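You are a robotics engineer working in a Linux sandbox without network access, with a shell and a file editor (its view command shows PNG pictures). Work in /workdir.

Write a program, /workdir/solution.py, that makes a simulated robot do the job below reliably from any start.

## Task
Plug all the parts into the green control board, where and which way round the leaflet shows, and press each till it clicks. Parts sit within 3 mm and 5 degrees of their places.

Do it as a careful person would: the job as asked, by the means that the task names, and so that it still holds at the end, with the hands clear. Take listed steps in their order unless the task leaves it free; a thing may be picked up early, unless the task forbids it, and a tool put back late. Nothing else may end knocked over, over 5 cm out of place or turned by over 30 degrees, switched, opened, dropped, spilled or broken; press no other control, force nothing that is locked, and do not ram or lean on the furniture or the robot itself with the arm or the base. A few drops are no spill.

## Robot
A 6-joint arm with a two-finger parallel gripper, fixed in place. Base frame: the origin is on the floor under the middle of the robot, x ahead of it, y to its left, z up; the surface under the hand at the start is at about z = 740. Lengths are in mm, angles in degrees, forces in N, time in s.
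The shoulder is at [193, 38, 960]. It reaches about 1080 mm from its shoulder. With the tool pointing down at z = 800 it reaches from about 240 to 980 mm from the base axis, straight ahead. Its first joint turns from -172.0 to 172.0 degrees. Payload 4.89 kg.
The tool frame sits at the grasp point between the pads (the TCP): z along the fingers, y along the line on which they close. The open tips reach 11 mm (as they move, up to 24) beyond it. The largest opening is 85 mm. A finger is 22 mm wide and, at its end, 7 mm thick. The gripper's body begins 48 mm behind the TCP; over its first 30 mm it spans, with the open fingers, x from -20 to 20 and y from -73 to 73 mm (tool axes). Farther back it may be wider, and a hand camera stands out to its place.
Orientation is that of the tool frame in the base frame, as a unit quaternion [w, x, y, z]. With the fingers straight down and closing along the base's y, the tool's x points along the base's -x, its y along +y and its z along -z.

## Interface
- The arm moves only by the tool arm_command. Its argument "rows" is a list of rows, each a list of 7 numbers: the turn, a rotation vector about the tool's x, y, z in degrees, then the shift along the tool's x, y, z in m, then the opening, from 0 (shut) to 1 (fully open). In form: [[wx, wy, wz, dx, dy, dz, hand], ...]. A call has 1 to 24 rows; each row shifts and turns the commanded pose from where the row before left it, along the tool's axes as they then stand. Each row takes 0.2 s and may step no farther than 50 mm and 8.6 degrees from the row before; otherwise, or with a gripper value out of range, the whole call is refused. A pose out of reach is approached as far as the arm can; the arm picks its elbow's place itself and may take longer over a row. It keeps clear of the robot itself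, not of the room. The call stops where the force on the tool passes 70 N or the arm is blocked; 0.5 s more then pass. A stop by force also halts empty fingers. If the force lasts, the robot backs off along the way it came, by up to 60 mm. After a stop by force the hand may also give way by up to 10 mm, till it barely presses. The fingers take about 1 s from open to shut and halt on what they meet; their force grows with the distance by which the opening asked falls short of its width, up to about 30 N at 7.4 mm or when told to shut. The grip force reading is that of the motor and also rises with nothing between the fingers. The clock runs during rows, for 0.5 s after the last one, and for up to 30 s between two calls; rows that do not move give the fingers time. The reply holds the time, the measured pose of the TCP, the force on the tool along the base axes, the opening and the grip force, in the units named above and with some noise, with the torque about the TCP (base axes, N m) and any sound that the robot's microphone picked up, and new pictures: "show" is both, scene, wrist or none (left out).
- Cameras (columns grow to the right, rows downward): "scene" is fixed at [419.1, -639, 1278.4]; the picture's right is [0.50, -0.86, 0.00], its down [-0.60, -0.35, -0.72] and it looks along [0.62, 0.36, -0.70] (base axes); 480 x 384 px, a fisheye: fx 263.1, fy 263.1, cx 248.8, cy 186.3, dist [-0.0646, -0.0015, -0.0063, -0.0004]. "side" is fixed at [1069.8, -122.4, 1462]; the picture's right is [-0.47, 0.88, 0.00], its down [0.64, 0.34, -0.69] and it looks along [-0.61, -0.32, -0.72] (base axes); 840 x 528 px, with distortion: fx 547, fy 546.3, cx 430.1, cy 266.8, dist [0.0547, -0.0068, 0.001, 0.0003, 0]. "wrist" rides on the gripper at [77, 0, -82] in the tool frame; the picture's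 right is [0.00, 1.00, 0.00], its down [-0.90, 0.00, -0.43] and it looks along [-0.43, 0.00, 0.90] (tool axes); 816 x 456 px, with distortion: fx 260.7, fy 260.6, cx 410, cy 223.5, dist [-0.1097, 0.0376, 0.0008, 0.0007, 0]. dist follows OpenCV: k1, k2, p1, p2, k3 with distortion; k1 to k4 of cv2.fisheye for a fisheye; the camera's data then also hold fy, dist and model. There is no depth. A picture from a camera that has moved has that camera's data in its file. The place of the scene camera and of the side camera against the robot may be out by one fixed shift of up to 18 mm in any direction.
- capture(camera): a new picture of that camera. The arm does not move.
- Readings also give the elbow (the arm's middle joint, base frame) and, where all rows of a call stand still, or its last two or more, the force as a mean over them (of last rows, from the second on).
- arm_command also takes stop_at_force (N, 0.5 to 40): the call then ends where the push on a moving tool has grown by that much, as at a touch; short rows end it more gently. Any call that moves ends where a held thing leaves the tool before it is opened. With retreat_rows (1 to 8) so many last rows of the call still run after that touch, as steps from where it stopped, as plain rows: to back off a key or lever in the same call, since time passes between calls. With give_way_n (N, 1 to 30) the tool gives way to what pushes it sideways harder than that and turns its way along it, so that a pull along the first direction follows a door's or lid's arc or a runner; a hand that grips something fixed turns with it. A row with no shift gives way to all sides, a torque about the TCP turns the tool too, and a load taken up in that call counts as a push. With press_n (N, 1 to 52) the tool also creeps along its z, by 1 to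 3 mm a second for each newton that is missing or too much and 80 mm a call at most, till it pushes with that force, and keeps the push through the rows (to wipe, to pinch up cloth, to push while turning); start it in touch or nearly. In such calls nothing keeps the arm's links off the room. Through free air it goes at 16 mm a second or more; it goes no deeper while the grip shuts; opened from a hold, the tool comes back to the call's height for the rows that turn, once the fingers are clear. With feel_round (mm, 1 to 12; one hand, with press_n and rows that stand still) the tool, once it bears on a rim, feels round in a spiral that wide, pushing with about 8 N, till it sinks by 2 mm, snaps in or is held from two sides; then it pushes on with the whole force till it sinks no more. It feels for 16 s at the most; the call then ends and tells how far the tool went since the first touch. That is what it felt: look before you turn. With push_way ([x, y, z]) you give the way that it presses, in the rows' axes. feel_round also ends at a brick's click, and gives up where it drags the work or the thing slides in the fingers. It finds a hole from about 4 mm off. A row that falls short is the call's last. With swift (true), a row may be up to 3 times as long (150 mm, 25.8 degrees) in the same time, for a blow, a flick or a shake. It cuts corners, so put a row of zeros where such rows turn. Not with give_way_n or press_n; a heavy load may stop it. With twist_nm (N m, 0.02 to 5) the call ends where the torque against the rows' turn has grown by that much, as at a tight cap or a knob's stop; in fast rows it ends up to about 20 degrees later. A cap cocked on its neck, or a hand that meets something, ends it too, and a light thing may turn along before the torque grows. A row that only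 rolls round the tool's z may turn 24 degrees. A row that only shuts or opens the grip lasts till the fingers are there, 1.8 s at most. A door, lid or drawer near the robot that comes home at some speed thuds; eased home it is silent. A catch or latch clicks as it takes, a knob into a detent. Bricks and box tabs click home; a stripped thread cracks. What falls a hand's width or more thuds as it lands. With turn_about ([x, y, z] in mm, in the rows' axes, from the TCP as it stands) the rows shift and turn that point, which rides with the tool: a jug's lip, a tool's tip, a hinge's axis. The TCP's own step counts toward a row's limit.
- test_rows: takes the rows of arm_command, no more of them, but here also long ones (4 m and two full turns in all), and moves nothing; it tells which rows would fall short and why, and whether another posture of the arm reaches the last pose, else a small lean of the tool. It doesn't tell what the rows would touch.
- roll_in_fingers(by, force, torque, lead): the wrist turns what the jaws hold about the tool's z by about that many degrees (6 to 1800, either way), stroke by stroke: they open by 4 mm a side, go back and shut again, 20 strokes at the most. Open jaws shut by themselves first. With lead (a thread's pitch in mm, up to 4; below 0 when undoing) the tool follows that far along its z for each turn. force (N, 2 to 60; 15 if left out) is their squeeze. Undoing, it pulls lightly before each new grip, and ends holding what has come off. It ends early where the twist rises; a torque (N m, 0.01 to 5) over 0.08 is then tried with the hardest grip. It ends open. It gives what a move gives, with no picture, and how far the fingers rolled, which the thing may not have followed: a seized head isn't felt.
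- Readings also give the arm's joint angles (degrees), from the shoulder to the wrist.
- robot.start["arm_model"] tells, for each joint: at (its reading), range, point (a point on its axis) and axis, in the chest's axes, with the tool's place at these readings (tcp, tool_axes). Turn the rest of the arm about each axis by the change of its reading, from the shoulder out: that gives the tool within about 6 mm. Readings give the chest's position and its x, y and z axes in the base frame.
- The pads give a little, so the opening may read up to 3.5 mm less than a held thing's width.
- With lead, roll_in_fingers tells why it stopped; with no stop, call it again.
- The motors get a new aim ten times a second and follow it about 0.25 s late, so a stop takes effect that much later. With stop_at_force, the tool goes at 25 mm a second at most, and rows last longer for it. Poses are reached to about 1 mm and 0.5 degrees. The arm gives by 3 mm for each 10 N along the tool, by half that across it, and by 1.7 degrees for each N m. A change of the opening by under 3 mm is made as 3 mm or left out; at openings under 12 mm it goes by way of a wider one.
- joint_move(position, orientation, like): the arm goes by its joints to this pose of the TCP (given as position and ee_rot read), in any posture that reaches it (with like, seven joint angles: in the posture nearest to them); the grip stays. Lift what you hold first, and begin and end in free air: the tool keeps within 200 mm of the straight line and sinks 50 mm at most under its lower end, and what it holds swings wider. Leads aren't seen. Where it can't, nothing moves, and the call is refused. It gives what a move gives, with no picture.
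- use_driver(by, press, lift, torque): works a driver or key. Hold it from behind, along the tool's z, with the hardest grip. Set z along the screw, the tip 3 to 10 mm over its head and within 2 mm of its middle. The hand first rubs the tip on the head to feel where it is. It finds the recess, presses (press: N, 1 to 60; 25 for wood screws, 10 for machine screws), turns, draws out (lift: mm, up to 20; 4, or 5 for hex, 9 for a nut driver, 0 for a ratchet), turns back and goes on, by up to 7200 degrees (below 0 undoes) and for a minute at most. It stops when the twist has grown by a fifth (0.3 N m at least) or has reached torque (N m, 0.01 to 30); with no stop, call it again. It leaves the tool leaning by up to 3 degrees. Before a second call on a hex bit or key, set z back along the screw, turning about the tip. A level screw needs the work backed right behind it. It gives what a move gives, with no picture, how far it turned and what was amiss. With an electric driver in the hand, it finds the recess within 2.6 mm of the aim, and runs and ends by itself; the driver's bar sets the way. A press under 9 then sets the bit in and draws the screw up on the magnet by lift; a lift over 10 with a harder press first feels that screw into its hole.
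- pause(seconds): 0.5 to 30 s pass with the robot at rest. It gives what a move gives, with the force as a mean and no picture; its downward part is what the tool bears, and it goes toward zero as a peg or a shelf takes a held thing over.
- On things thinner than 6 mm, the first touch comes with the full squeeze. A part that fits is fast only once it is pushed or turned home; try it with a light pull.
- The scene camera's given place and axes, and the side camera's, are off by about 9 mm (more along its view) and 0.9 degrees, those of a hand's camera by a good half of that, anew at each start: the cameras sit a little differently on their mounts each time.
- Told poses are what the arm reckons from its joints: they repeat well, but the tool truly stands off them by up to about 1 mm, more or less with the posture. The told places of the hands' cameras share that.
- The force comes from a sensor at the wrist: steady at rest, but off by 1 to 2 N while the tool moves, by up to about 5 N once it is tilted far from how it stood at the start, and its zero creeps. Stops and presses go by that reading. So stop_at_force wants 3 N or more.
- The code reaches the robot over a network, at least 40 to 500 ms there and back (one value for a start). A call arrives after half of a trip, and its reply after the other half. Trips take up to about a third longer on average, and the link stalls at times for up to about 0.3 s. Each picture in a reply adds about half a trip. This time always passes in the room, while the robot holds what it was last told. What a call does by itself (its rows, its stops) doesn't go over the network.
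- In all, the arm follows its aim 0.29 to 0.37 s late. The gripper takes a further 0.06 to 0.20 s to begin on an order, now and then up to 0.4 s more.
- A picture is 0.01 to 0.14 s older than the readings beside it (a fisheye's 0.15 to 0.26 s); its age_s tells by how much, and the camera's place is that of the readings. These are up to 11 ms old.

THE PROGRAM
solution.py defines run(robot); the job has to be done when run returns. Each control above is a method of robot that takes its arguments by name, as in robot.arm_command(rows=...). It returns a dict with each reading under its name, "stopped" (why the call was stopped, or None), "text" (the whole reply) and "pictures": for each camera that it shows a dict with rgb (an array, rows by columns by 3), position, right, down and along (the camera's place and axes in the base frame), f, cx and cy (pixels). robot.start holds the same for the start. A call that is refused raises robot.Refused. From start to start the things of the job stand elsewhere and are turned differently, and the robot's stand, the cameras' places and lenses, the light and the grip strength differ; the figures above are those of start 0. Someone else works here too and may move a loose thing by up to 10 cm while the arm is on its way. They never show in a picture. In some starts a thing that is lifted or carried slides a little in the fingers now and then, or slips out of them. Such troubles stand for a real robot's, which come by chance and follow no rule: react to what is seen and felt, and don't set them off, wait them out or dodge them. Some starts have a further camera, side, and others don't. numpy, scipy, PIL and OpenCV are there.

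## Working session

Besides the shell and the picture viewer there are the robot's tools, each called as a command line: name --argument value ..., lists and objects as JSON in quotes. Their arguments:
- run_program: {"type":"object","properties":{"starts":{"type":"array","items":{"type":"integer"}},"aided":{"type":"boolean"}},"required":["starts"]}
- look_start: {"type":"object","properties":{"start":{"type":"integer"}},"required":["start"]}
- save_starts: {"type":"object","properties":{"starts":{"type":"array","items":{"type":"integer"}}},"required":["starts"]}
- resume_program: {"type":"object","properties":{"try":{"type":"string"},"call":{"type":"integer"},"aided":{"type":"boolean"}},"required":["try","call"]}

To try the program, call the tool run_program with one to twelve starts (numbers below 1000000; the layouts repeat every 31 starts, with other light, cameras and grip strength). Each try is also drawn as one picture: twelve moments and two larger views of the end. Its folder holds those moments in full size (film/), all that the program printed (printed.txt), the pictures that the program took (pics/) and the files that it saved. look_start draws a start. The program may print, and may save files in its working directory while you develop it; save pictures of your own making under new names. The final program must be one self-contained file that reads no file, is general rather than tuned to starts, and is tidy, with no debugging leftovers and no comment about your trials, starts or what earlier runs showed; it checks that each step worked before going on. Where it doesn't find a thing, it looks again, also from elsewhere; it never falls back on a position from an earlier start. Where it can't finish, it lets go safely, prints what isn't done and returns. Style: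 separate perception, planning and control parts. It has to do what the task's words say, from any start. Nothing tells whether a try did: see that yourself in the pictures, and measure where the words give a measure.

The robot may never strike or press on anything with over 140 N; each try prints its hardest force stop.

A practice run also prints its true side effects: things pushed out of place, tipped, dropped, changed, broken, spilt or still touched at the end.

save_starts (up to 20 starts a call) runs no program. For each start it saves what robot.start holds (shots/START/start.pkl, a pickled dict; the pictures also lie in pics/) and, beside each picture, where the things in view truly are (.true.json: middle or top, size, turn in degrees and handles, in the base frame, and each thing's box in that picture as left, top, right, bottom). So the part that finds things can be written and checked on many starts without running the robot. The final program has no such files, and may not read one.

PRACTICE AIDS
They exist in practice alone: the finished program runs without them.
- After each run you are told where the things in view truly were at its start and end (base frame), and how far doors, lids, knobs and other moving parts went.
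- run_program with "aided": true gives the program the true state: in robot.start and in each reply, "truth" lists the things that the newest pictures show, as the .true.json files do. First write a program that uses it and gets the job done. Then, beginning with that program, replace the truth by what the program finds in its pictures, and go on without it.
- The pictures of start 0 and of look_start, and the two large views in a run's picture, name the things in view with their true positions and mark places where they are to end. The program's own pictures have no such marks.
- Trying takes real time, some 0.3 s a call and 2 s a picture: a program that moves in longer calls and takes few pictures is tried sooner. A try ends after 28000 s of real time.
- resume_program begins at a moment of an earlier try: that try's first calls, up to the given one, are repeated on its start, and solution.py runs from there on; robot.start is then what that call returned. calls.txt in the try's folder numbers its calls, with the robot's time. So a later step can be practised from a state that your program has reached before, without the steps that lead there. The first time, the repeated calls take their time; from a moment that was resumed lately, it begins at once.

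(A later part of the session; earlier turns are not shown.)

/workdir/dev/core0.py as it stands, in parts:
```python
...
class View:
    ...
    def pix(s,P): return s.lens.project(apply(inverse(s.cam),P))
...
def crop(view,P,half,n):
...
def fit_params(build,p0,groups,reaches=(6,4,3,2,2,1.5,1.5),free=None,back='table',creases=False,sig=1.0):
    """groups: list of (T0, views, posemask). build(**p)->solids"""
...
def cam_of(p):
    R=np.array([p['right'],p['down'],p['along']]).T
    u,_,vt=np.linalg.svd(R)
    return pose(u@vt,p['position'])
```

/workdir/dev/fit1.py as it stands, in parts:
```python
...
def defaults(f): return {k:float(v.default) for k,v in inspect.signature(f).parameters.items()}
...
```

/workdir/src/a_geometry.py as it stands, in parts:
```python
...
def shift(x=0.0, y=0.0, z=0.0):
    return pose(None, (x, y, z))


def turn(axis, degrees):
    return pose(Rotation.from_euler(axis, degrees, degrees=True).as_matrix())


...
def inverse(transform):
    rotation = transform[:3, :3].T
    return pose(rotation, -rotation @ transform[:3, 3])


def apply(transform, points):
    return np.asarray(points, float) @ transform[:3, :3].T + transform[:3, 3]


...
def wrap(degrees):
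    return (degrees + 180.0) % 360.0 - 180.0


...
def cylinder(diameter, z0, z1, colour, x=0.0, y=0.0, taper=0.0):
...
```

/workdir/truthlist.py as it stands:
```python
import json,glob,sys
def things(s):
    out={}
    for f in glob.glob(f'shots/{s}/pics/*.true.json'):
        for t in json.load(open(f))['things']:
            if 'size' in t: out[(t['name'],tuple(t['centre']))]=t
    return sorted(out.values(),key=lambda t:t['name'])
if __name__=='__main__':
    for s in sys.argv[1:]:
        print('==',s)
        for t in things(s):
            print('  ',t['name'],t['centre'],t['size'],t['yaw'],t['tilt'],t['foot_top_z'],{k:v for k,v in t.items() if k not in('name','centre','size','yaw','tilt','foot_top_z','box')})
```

View /workdir/pics/m.png

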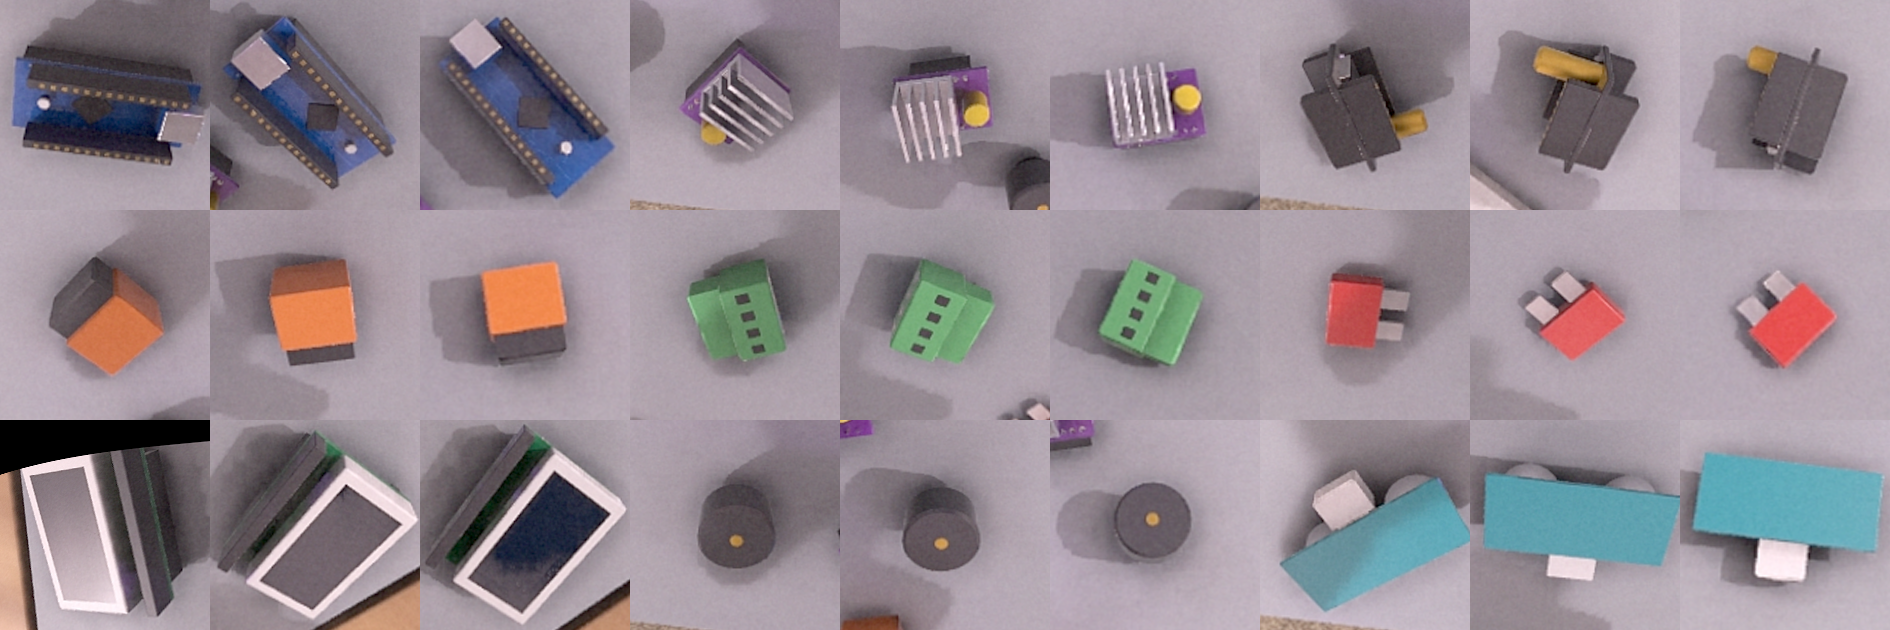

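```bash
cd /workdir; cat > dev/stats.py <<'E'
exec(open('/workdir/dev/core0.py').read())
sys.path.insert(0,'/workdir')
from truthlist import things
import collections
allp=collections.defaultdict(list)
for s in range(31):
    T=things(s);st=pickle.load(open(f'shots/{s}/start.pkl','rb'))
    b=[t for t in T if t['name']=='carrier board']
    m=st['arm_model']
    if not b: print(s,'no board');continue
    b=b[0];B=shift(*b['centre'][:2],0)@turn('z',b['yaw'])
    for t in T: allp[t['name']].append([s,*apply(inverse(B),t['centre']),wrap(t['yaw']-b['yaw']),*t['size']])
    print(s,'base in board',apply(inverse(B),[60,0,0])[:2].round(),'yaw',b['yaw'],'foot',b['foot_top_z'],'chest',st['chest position'],m['point'][0],'start tcp',apply(inverse(B),st['position']).round(),len(T),list(st['pictures']))
for n,v in allp.items():
    v=np.array(v);print(n,len(v),'min',v[:,1:5].min(0).round(),'max',v[:,1:5].max(0).round(),v[0,5:])
E
python3 dev/stats.py
```

```text
0 base in board [ 529. -586.] yaw -173.0 foot [740.0, 778.0] chest [0.1, -0.1, 959.9] [60.0, 0.0, 0.0] start tcp [ 331. -188. 1089.] 16 ['scene', 'wrist', 'side']
1 base in board [ 531. -501.] yaw -179.0 foot [740.0, 778.0] chest [0.0, -0.1, 960.0] [60.0, 0.0, 0.0] start tcp [ 162. -126. 1060.] 15 ['scene', 'wrist', 'side']
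2 base in board [-168. -603.] yaw -45.0 foot [740.0, 778.0] chest [0.1, 0.1, 960.0] [60.0, 0.0, 0.0] start tcp [-374. -130. 1071.] 16 ['scene', 'wrist', 'side']
3 base in board [ 640. -386.] yaw -90.0 foot [740.0, 778.0] chest [0.1, 0.1, 960.1] [60.0, 0.0, 0.0] start tcp [ 120.  -90. 1051.] 15 ['scene', 'wrist', 'side']
4 base in board [ 530. -496.] yaw -180.0 foot [740.0, 778.0] chest [-0.1, -0.2, 959.9] [60.0, 0.0, 0.0] start tcp [  29. -501. 1041.] 14 ['scene', 'wrist', 'side']
5 base in board [ 621. -545.] yaw -179.0 foot [740.0, 778.0] chest [0.1, -0.0, 960.0] [60.0, 0.0, 0.0] start tcp [ 547.  -56. 1039.] 16 ['scene', 'wrist', 'side']
6 base in board [ 513. -500.] yaw 171.0 foot [740.0, 778.0] chest [-0.1, -0.2, 959.9] [60.0, 0.0, 0.0] start tcp [  92. -460. 1020.] 15 ['scene', 'wrist', 'side']
7 base in board [ 584. -501.] yaw -179.0 foot [740.0, 778.0] chest [0.1, 0.0, 960.0] [60.0, 0.0, 0.0] start tcp [ 215. -231. 1090.] 14 ['scene', 'wrist', 'side']
8 base in board [ 750. -431.] yaw 176.0 foot [740.0, 778.0] chest [0.1, -0.1, 960.1] [60.0, 0.0, 0.0] start tcp [ 249. -421. 1048.] 14 ['scene', 'wrist', 'side']
9 base in board [ 603. -467.] yaw 177.0 foot [740.0, 778.0] chest [0.1, -0.1, 960.0] [60.0, 0.0, 0.0] start tcp [438. -67. 993.] 16 ['scene', 'wrist', 'side']
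10 base in board [ 758. -203.] yaw -106.0 foot [740.0, 778.0] chest [-0.1, 0.0, 960.1] [60.0, 0.0, 0.0] start tcp [ 250. -246. 1061.] 15 ['scene', 'wrist', 'side']
11 base in board [ 718. -521.] yaw 176.0 foot [740.0, 778.0] chest [0.1, -0.1, 960.1] [60.0, 0.0, 0.0] start tcp [ 719.  -36. 1033.] 16 ['scene', 'wrist', 'side']
12 base in board [ 550. -501.] yaw -178.0 foot [740.0, 778.0] chest [-0.1, 0.1, 960.2] [60.0, 0.0, 0.0] start tcp [ 150. -443. 1045.] 14 ['scene', 'wrist', 'side']
13 base in board [ 577. -519.] yaw -79.0 foot [740.0, 778.0] chest [-0.1, -0.1, 960.2] [60.0, 0.0, 0.0] start tcp [ 239. -196. 1022.] 14 ['scene', 'wrist', 'side']
14 base in board [ 630. -596.] yaw -180.0 foot [740.0, 778.0] chest [-0.2, 0.0, 960.0] [60.0, 0.0, 0.0] start tcp [ 119. -347. 1035.] 15 ['scene', 'wrist', 'side']
15 base in board [ 700. -482.] yaw 180.0 foot [740.0, 778.0] chest [-0.0, -0.1, 959.9] [60.0, 0.0, 0.0] start tcp [ 390. -154. 1015.] 16 ['scene', 'wrist', 'side']
16 base in board [ 630. -496.] yaw -180.0 foot [740.0, 778.0] chest [0.0, -0.1, 959.9] [60.0, 0.0, 0.0] start tcp [ 121. -316. 1013.] 15 ['scene', 'wrist', 'side']
17 base in board [ 448. -617.] yaw -177.0 foot [740.0, 778.0] chest [0.0, 0.0, 960.1] [60.0, 0.0, 0.0] start tcp [  77. -336.  987.] 15 ['scene', 'wrist', 'side']
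18 base in board [ 727. -429.] yaw 174.0 foot [740.0, 778.0] chest [0.0, -0.0, 959.9] [60.0, 0.0, 0.0] start tcp [ 333. -148.  994.] 15 ['scene', 'wrist', 'side']
19 base in board [ 403. -559.] yaw -178.0 foot [740.0, 778.0] chest [0.0, -0.1, 960.0] [60.0, 0.0, 0.0] start tcp [185. -36. 991.] 14 ['scene', 'wrist', 'side']
20 base in board [-110. -686.] yaw -90.0 foot [740.0, 778.0] chest [-0.0, -0.0, 960.1] [60.0, 0.0, 0.0] start tcp [-188. -191.  989.] 16 ['scene', 'wrist', 'side']
21 base in board [ 656. -492.] yaw -179.0 foot [740.0, 778.0] chest [-0.0, -0.2, 960.1] [60.0, 0.0, 0.0] start tcp [ 208. -426.  996.] 15 ['scene', 'wrist', 'side']
22 base in board [ 640. -386.] yaw -90.0 foot [740.0, 778.0] chest [0.1, -0.1, 960.1] [60.0, 0.0, 0.0] start tcp [  93. -497. 1028.] 14 ['scene', 'wrist', 'side']
23 base in board [ 663. -562.] yaw -177.0 foot [740.0, 778.0] chest [-0.1, -0.1, 960.0] [60.0, 0.0, 0.0] start tcp [ 362. -301.  987.] 15 ['scene', 'wrist', 'side']
24 base in board [ 610. -489.] yaw 176.0 foot [740.0, 778.0] chest [0.0, 0.1, 960.1] [60.0, 0.0, 0.0] start tcp [ 375. -126.  992.] 16 ['scene', 'wrist', 'side']
25 base in board [ 497. -519.] yaw -177.0 foot [740.0, 778.0] chest [0.1, -0.0, 960.0] [60.0, 0.0, 0.0] start tcp [ -37. -303. 1008.] 15 ['scene', 'wrist', 'side']
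26 base in board [ 582. -425.] yaw -89.0 foot [740.0, 778.0] chest [0.0, -0.0, 960.0] [60.0, 0.0, 0.0] start tcp [ 195.  -65. 1039.] 14 ['scene', 'wrist', 'side']
27 base in board [-536. -694.] yaw -88.0 foot [740.0, 778.0] chest [-0.2, 0.0, 959.9] [60.0, 0.0, 0.0] start tcp [-653. -153. 1038.] 14 ['scene', 'wrist', 'side']
28 base in board [ 660. -326.] yaw -95.0 foot [740.0, 778.0] chest [-0.0, 0.1, 960.0] [60.0, 0.0, 0.0] start tcp [ 487.  146. 1044.] 16 ['scene', 'wrist', 'side']
29 base in board [ 580. -596.] yaw -180.0 foot [740.0, 778.0] chest [-0.2, -0.0, 960.0] [60.0, 0.0, 0.0] start tcp [ 165. -466. 1055.] 14 ['scene', 'wrist', 'side']
30 base in board [ 530. -596.] yaw -180.0 foot [740.0, 778.0] chest [-0.0, -0.1, 960.1] [60.0, 0.0, 0.0] start tcp [ 261.  -69. 1061.] 14 ['scene', 'wrist', 'side']
blade fuse 31 min [-211. -241.  743. -168.] max [308. 134. 748. 178.] [19.  5. 20.]
blue plug 6 min [ 459. -168.  766. -177.] max [464. -28. 766. 179.] [13. 13. 47.]
buzzer 31 min [-274. -263.  749. -170.] max [200. 173. 749. 176.] [19. 19. 17.]
carrier board 31 min [ -0.  -0. 759.   0.] max [  0.   0. 759.   0.] [220. 160.  38.]
display module 31 min [-283. -221.  749. -175.] max [229. 161. 749. 169.] [40. 30. 18.]
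distance sensor 31 min [-168. -234.  747. -173.] max [299.  48. 749. 162.] [45. 14. 29.]
motor driver 62 min [-234. -248.  751. -178.] max [284. 122. 751. 178.] [24. 18. 21.]
processor module 31 min [-216. -247.  749. -158.] max [203. 186. 749. 177.] [48. 20. 18.]
radio module 31 min [-222. -228.  749. -180.] max [220. 109. 749. 160.] [30. 18. 26.]
relay 62 min [-235. -237.  748. -166.] max [281. 154. 748. 177.] [19. 16. 22.]
speed knob 31 min [-232. -205.  748. -165.] max [280. 139. 748. 168.] [19. 19. 17.]
terminal block 62 min [-275. -267.  746. -172.] max [277. 182. 751. 179.] [21. 13. 20.]
yellow plug 8 min [ 441. -208.  766. -180.] max [480. -82. 766. 179.] [13. 13. 47.]
parts holder 9 min [ -57. -166.  748.   -6.] max [  66. -123.  748.   10.] [220.  40.  16.]
lithium cell 3 min [-516.  -90.  757.    0.] max [-515.  -35.  757.    0.] [65. 18. 18.]
motor test rig 1 min [637. -10. 768.   4.] max [637. -10. 768.   4.] [260. 260.  57.]
red plug 2 min [ 487.  117.  766. -175.] max [ 491.  157.  766. -175.] [13. 13. 47.]
```

```bash
cd /workdir; cat > dev/show2.py <<'E'
exec(open('/workdir/dev/core0.py').read())
sys.path.insert(0,'/workdir')
from truthlist import things
ims=[]
for s in map(int,sys.argv[2:]):
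    T=things(s);st=pickle.load(open(f'shots/{s}/start.pkl','rb'))
    b=[t for t in T if t['name']=='carrier board'][0];B=shift(*b['centre'][:2],740)@turn('z',b['yaw'])
    p=st['pictures'][sys.argv[1]];v=View(p,cam_of(p))
    x,y=np.meshgrid(np.arange(-600,660,2.),np.arange(480,-420,-2.))
    uv=v.pix(apply(B,np.stack([x,y,0*x],-1))).astype(np.float32)
    im=cv2.remap(v.rgb,uv[...,0],uv[...,1],cv2.INTER_LINEAR)
    for gx in range(-600,660,100):
        for gy in range(-400,480,100): cv2.circle(im,((gx+600)//2,(480-gy)//2),1,(255,255,0),-1)
    cv2.putText(im,str(s),(5,25),0,1,(255,255,0),2);ims.append(im)
cv2.imwrite('pics/m.png',np.vstack([np.hstack(ims[i:i+3]) for i in range(0,len(ims),3)])[...,::-1])
E
python3 dev/show2.py side 1 2 3 5 8 10 14 20 27; ls runs/002_start1 runs/009_start0
```

```text
runs/002_start1:
pics

runs/009_start0:
calls.txt
film
film.png
log.pkl
pics
printed.txt
solution.py
```

View /workdir/pics/m.png

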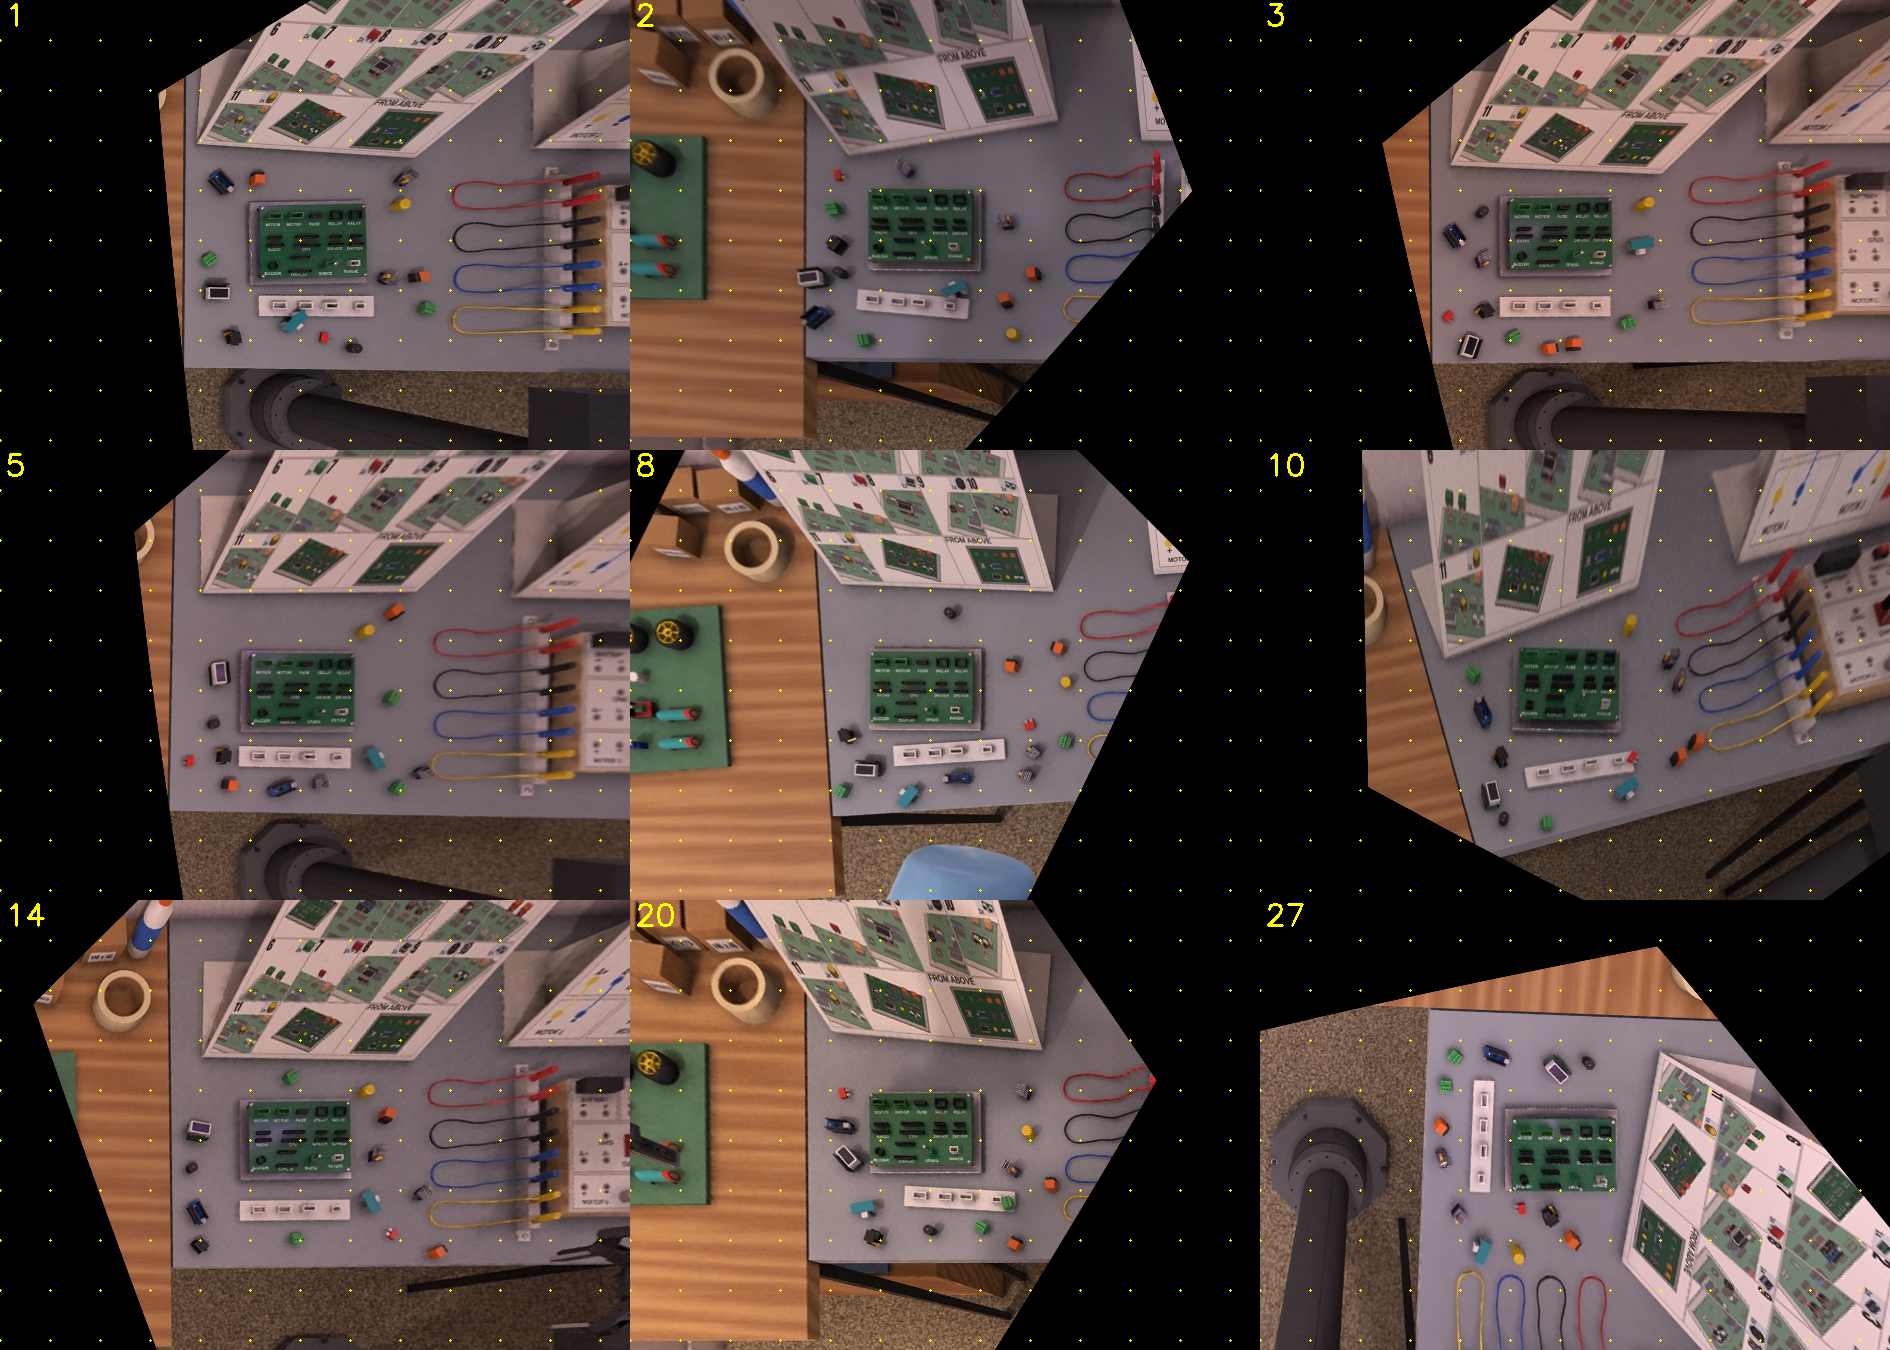

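```bash
cd /workdir; sed -e 's/np.arange(-600,660,2.),np.arange(480,-420,-2.)/np.arange(-420,520,3.),np.arange(420,-400,-3.)/; /for gx/d; /for gy/d; s/i:i+3/i:i+6/; s/len(ims),3)/len(ims),6)/' dev/show2.py > dev/show3.py; python3 dev/show3.py side 0 4 6 7 9 11 12 13 15 16 17 18 19 21 22 23 24 25 26 28 29 30 10 27
```

```text
(no output)
```

View /workdir/pics/m.png

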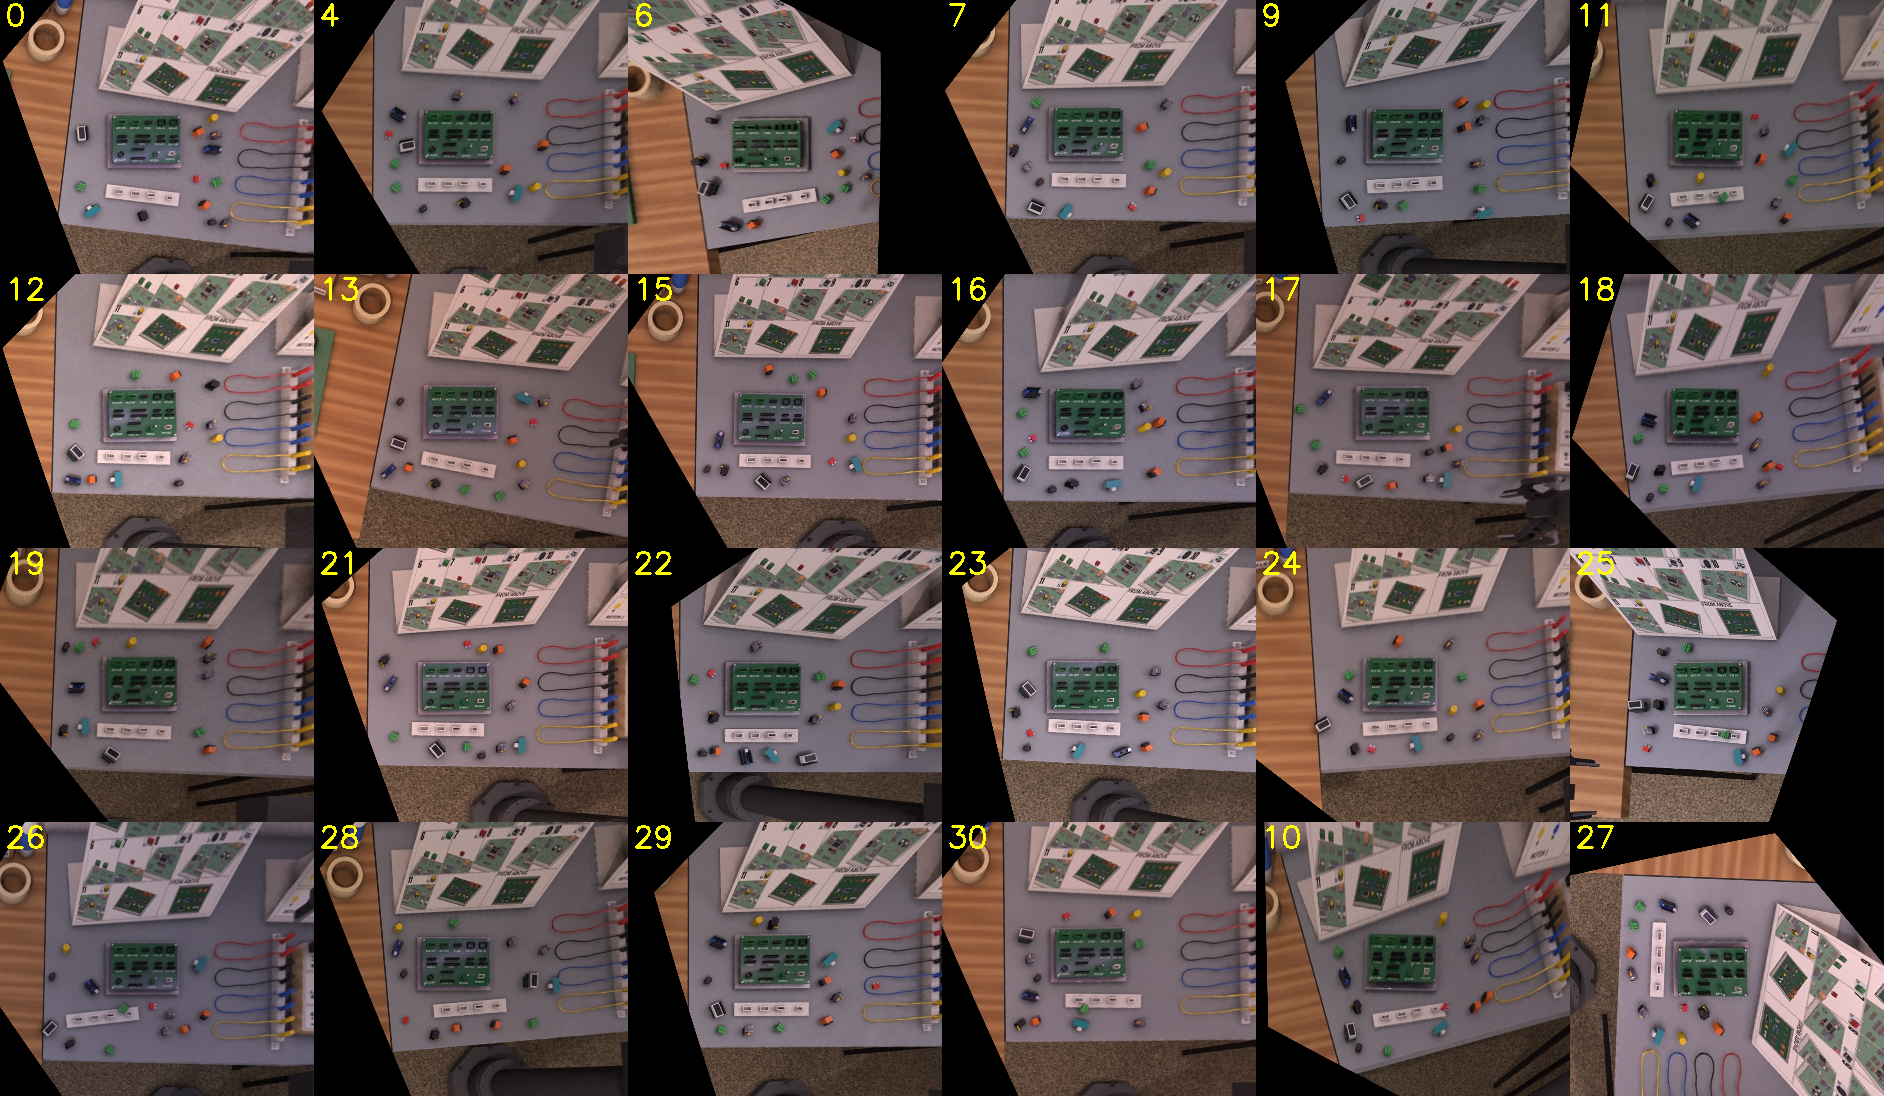

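```bash
cd /workdir; cat > dev/show4.py <<'E'
exec(open('/workdir/dev/fit1.py').read().split("if __name__")[0])
PO=pickle.load(open('dev/poses0.pkl','rb'));B=PO['B']
vs=[View(r['pictures']['wrist'],cam_of(r['pictures']['wrist'])@X) for t,r in l if t!='over']
def best(P,n,lim=250):
    c=[(norm(v.cam[:3,3]-P),k) for k,v in enumerate(vs) if 30<v.pix(P)[1]<lim and 60<v.pix(P)[0]<750]
    return [k for d,k in sorted(c)][:n]
rows=[]
for x in(-60,50):
    P=apply(B,[x,-163,-10]);ks=best(P,4);print(ks,[norm(vs[k].cam[:3,3]-P).round() for k in ks])
    rows.append(np.hstack([crop(vs[k],P,65,470)[0] for k in ks]))
P=np.array([462,-608,749.]);ks=best(P,8);print(ks,[norm(vs[k].cam[:3,3]-P).round() for k in ks])
rows.append(np.hstack([crop(vs[k],P,20,235)[0] for k in ks]))
P=apply(B,[22,-46,10]);ks=best(P,16)[::2]
rows.append(np.hstack([crop(vs[k],P,20,235)[0] for k in ks]))
cv2.imwrite('pics/m.png',np.vstack(rows)[...,::-1])
E
python3 dev/show4.py
```

```text
[39, 73, 31, 77] [np.float64(144.0), np.float64(146.0), np.float64(180.0), np.float64(180.0)]
[53, 85, 54, 32] [np.float64(135.0), np.float64(155.0), np.float64(157.0), np.float64(175.0)]
[28, 38, 84, 55, 36, 52, 72, 86] [np.float64(100.0), np.float64(108.0), np.float64(114.0), np.float64(117.0), np.float64(125.0), np.float64(133.0), np.float64(135.0), np.float64(137.0)]Traceback (most recent call last):
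  File "/workdir/dev/show4.py", line 15, in <module>
    cv2.imwrite('pics/m.png',np.vstack(rows)[...,::-1])
                             ~~~~~~~~~^^^^^^
    return _nx.concatenate(arrs, 0, dtype=dtype, casting=casting)
           ~~~~~~~~~~~~~~~^^^^^^^^^^^^^^^^^^^^^^^^^^^^^^^^^^^^^^^
ValueError: all the input array dimensions except for the concatenation axis must match exactly, but along dimension 1, the array at index 0 has size 1880 and the array at index 3 has size 1410
```

View /workdir/pics/m.png

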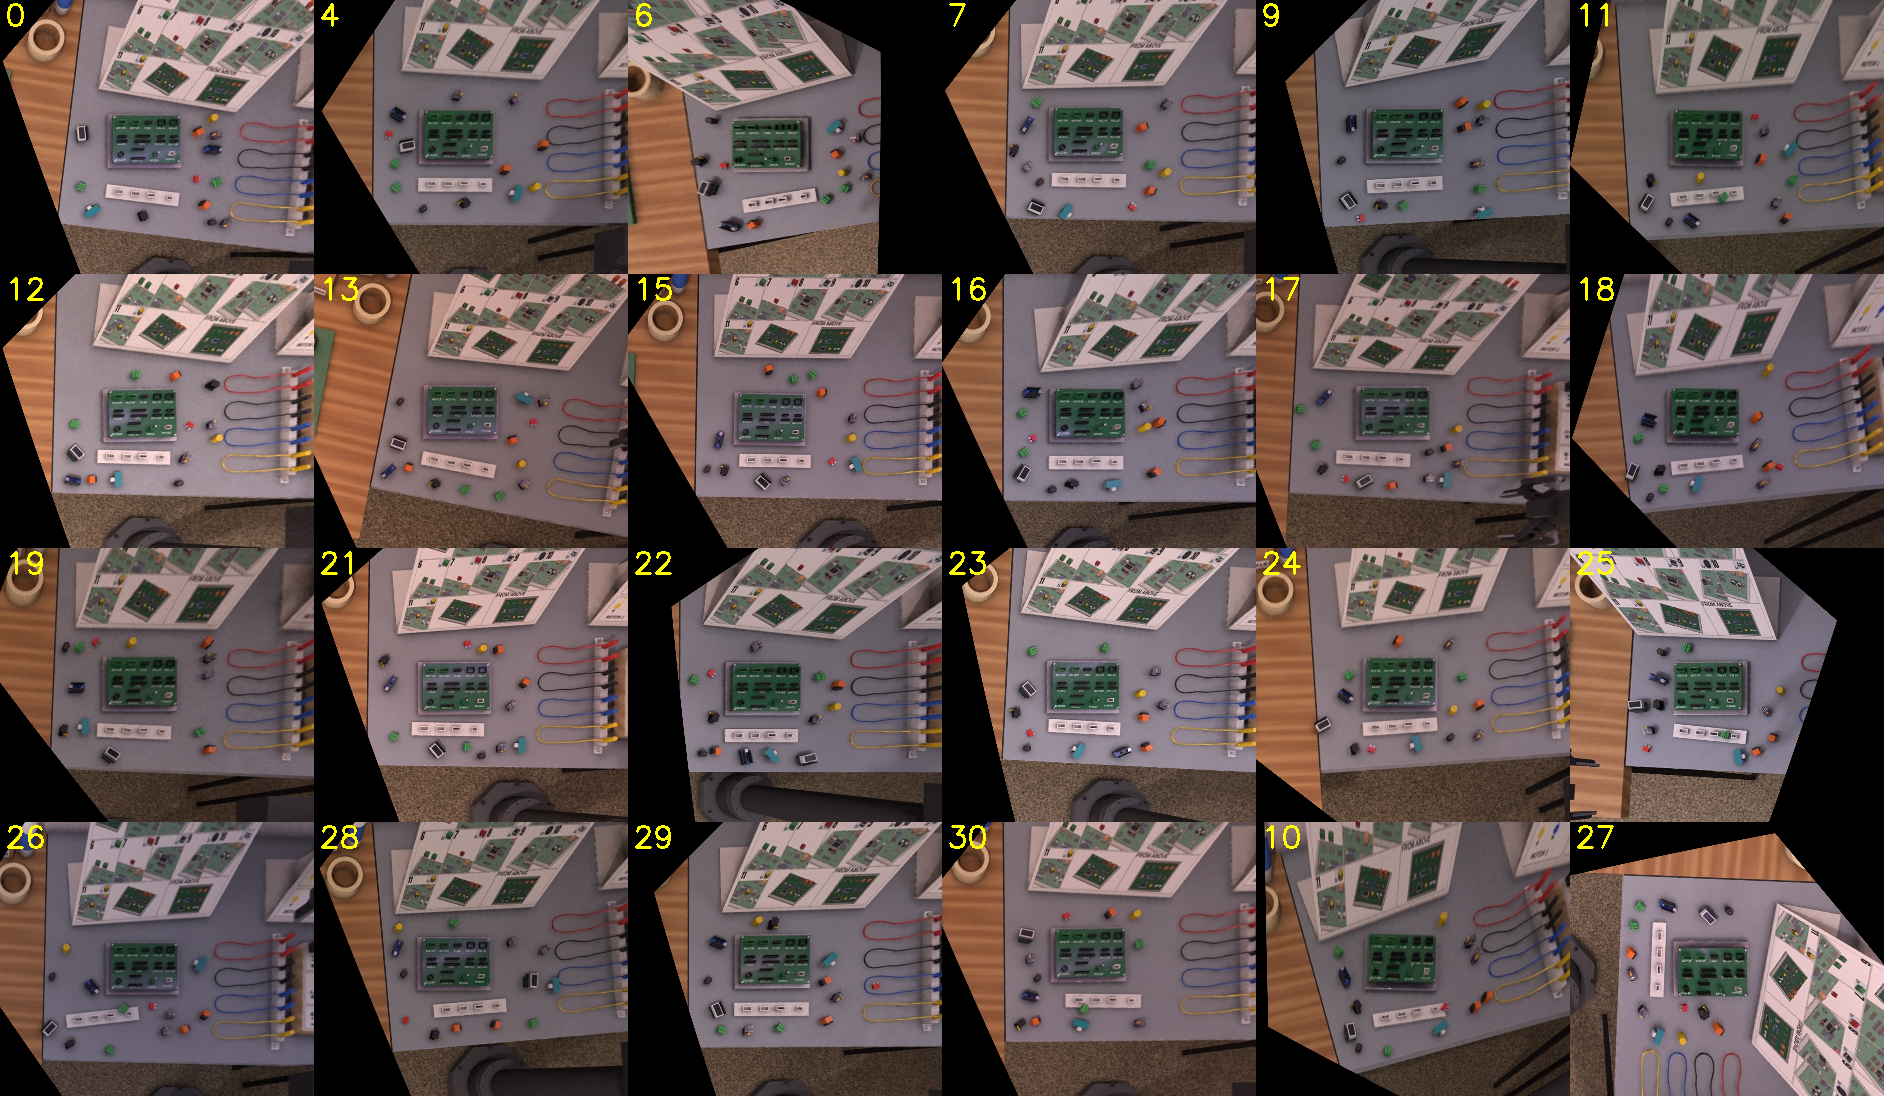

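```bash
cd /workdir; sed -i 's/ks=best(P,16)\[::2\]/ks=best(P,8)/' dev/show4.py; python3 dev/show4.py
```

```text
[39, 73, 31, 77] [np.float64(144.0), np.float64(146.0), np.float64(180.0), np.float64(180.0)]
[53, 85, 54, 32] [np.float64(135.0), np.float64(155.0), np.float64(157.0), np.float64(175.0)]
[28, 38, 84, 55, 36, 52, 72, 86] [np.float64(100.0), np.float64(108.0), np.float64(114.0), np.float64(117.0), np.float64(125.0), np.float64(133.0), np.float64(135.0), np.float64(137.0)]
```

View /workdir/pics/m.png

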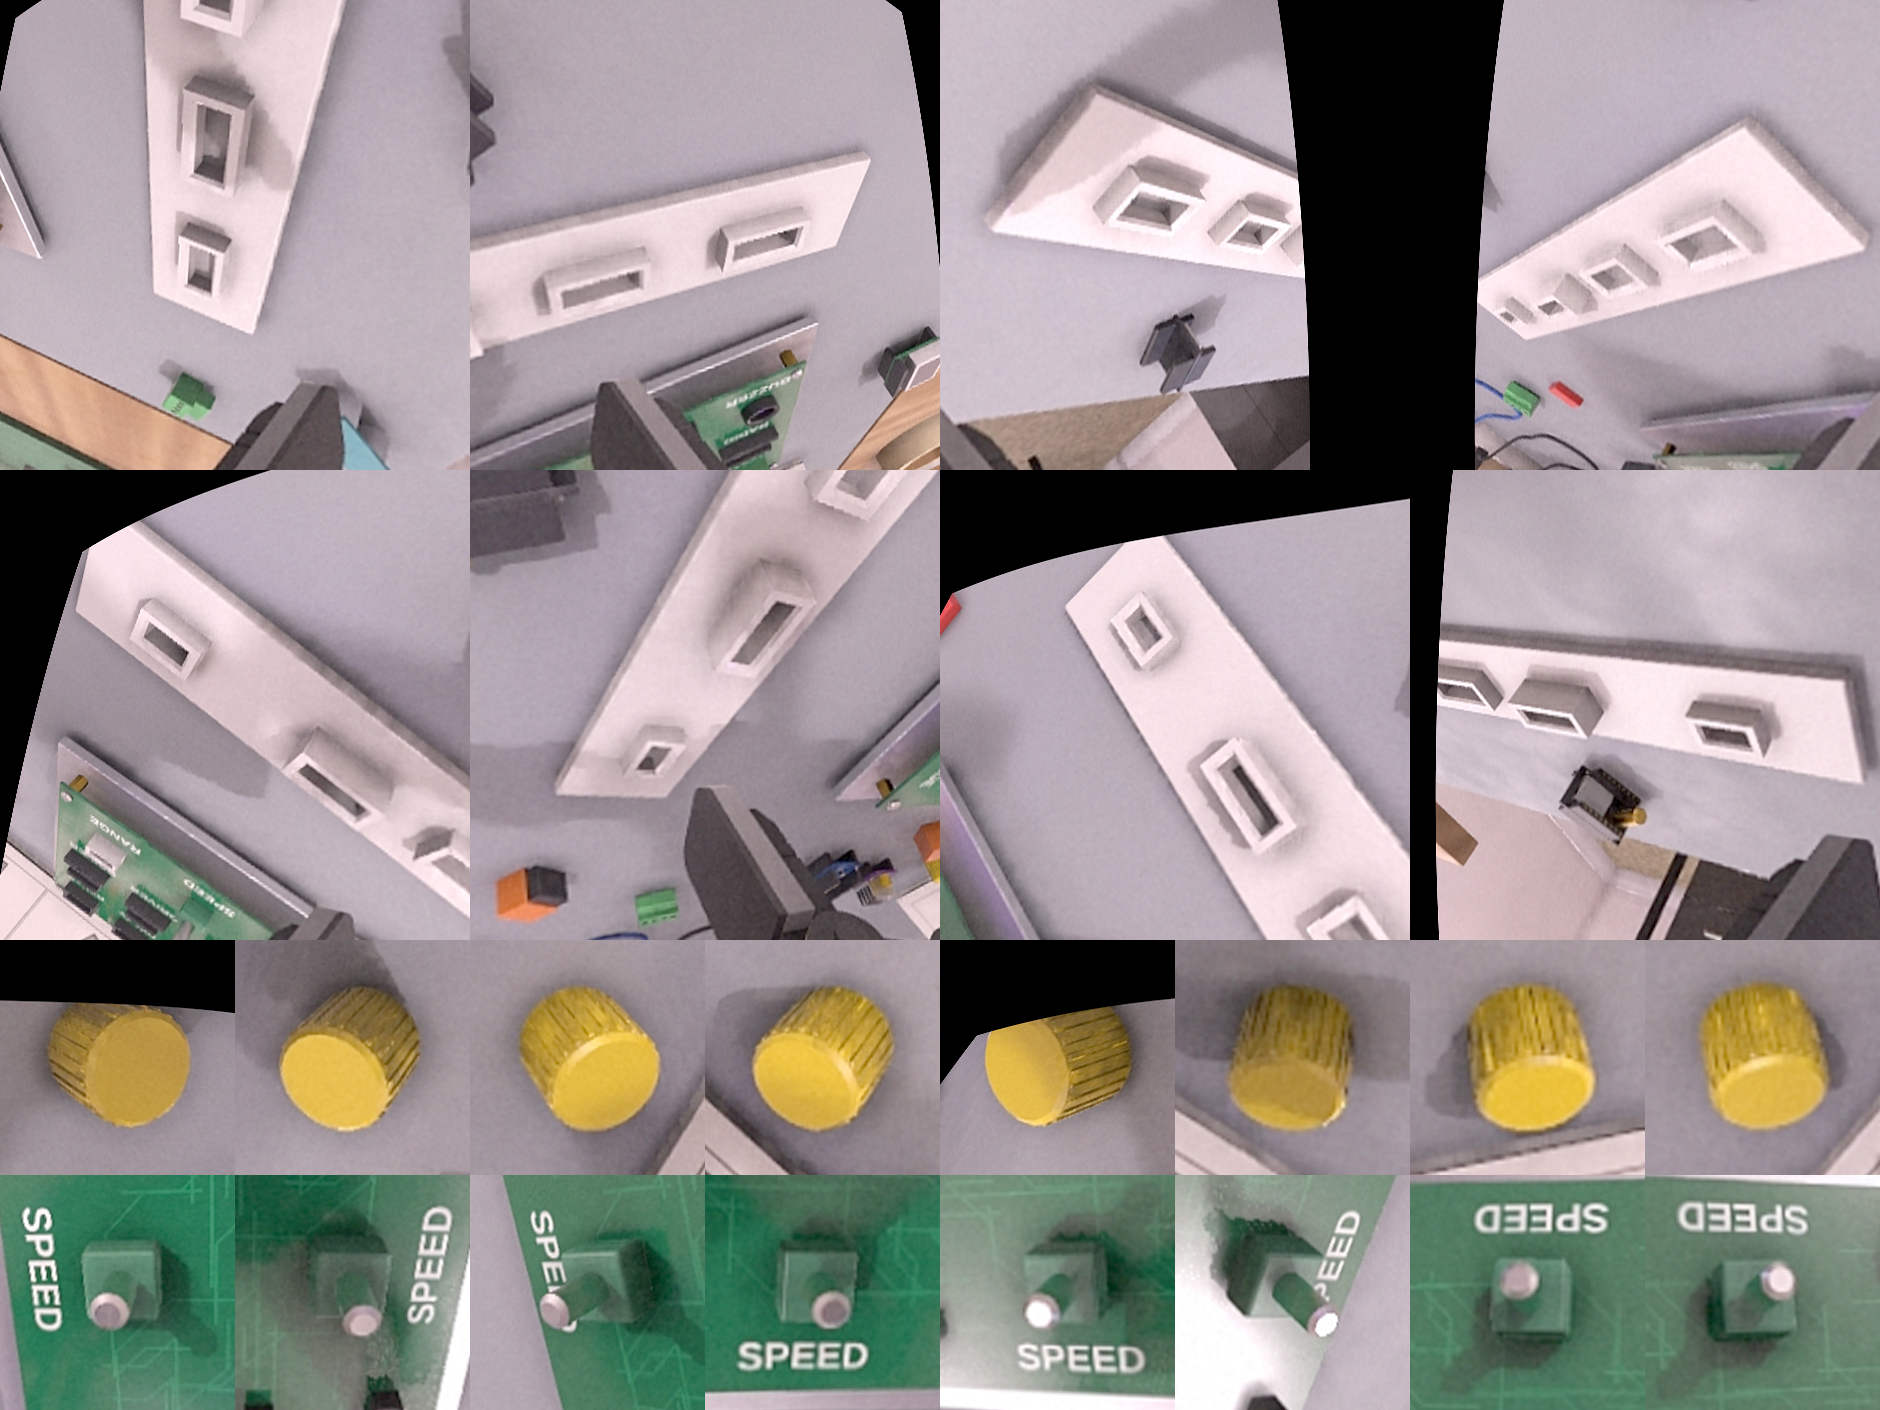

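```bash
cd /workdir; cat > dev/fit6.py <<'E'
exec(open('/workdir/dev/fit1.py').read().split("if __name__")[0])
PO=pickle.load(open('dev/poses0.pkl','rb'));B=PO['B']
vs=[]
for t,r in l:
    if t!='over':
        p=dict(r['pictures']['wrist']);p['rgb']=p['rgb'][:255];vs.append(View(p,cam_of(p)@X))
def best(P,n,lim=250):
    c=[(norm(v.cam[:3,3]-P),k) for k,v in enumerate(vs) if 30<v.pix(P)[1]<lim and 60<v.pix(P)[0]<750]
    return [k for d,k in sorted(c)][:n]
# ortho mosaic at two heights
def ortho(z):
    x,y=np.meshgrid(np.arange(-130,130,.2),np.arange(-130,-200,-.2));P=apply(B,np.stack([x,y,0*x+z],-1));acc=[]
    for v in vs:
        uv=v.pix(P).astype(np.float32);im=cv2.remap(v.rgb,uv[...,0],uv[...,1],cv2.INTER_CUBIC).astype(float)
        w=((uv>2).all(-1)&(uv<v.lens.size-3).all(-1))*((v.cam[2,3]-P[...,2])/norm(P-v.cam[:3,3],axis=-1)**2)**6
        acc.append((im*w[...,None],w))
    return (sum(a for a,w in acc)/(sum(w for a,w in acc)[...,None]+1e-30)).clip(0,255).astype(np.uint8)
vs0=vs;vs=[vs0[k] for k in set(best(apply(B,[-60,-163,-10]),8)+best(apply(B,[50,-163,-10]),8)+best(apply(B,[0,-163,-10]),8))]
cv2.imwrite('pics/m.png',np.vstack([ortho(z) for z in(-13,-6,-2)])[...,::-1])
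def knob(D=19,H=17,c=1): return [cylinder(D,0,H-c,'yellow'),cylinder(D,H-c,H,'yellow',taper=-c)]
P=np.array([462,-608,749.])
p,Ts=fit_params(knob,defaults(knob),[(shift(462,-608,740.9),[vs0[k] for k in best(P,10)],np.array([.001,.001,.001,3,3,3]))]);print(Ts[0][:3,3])
E
python3 dev/fit6.py
```

```text
med 0.0 {'D': 19.0, 'H': 17.0, 'c': 1.0}
[ 462.  -608.   740.9]
```

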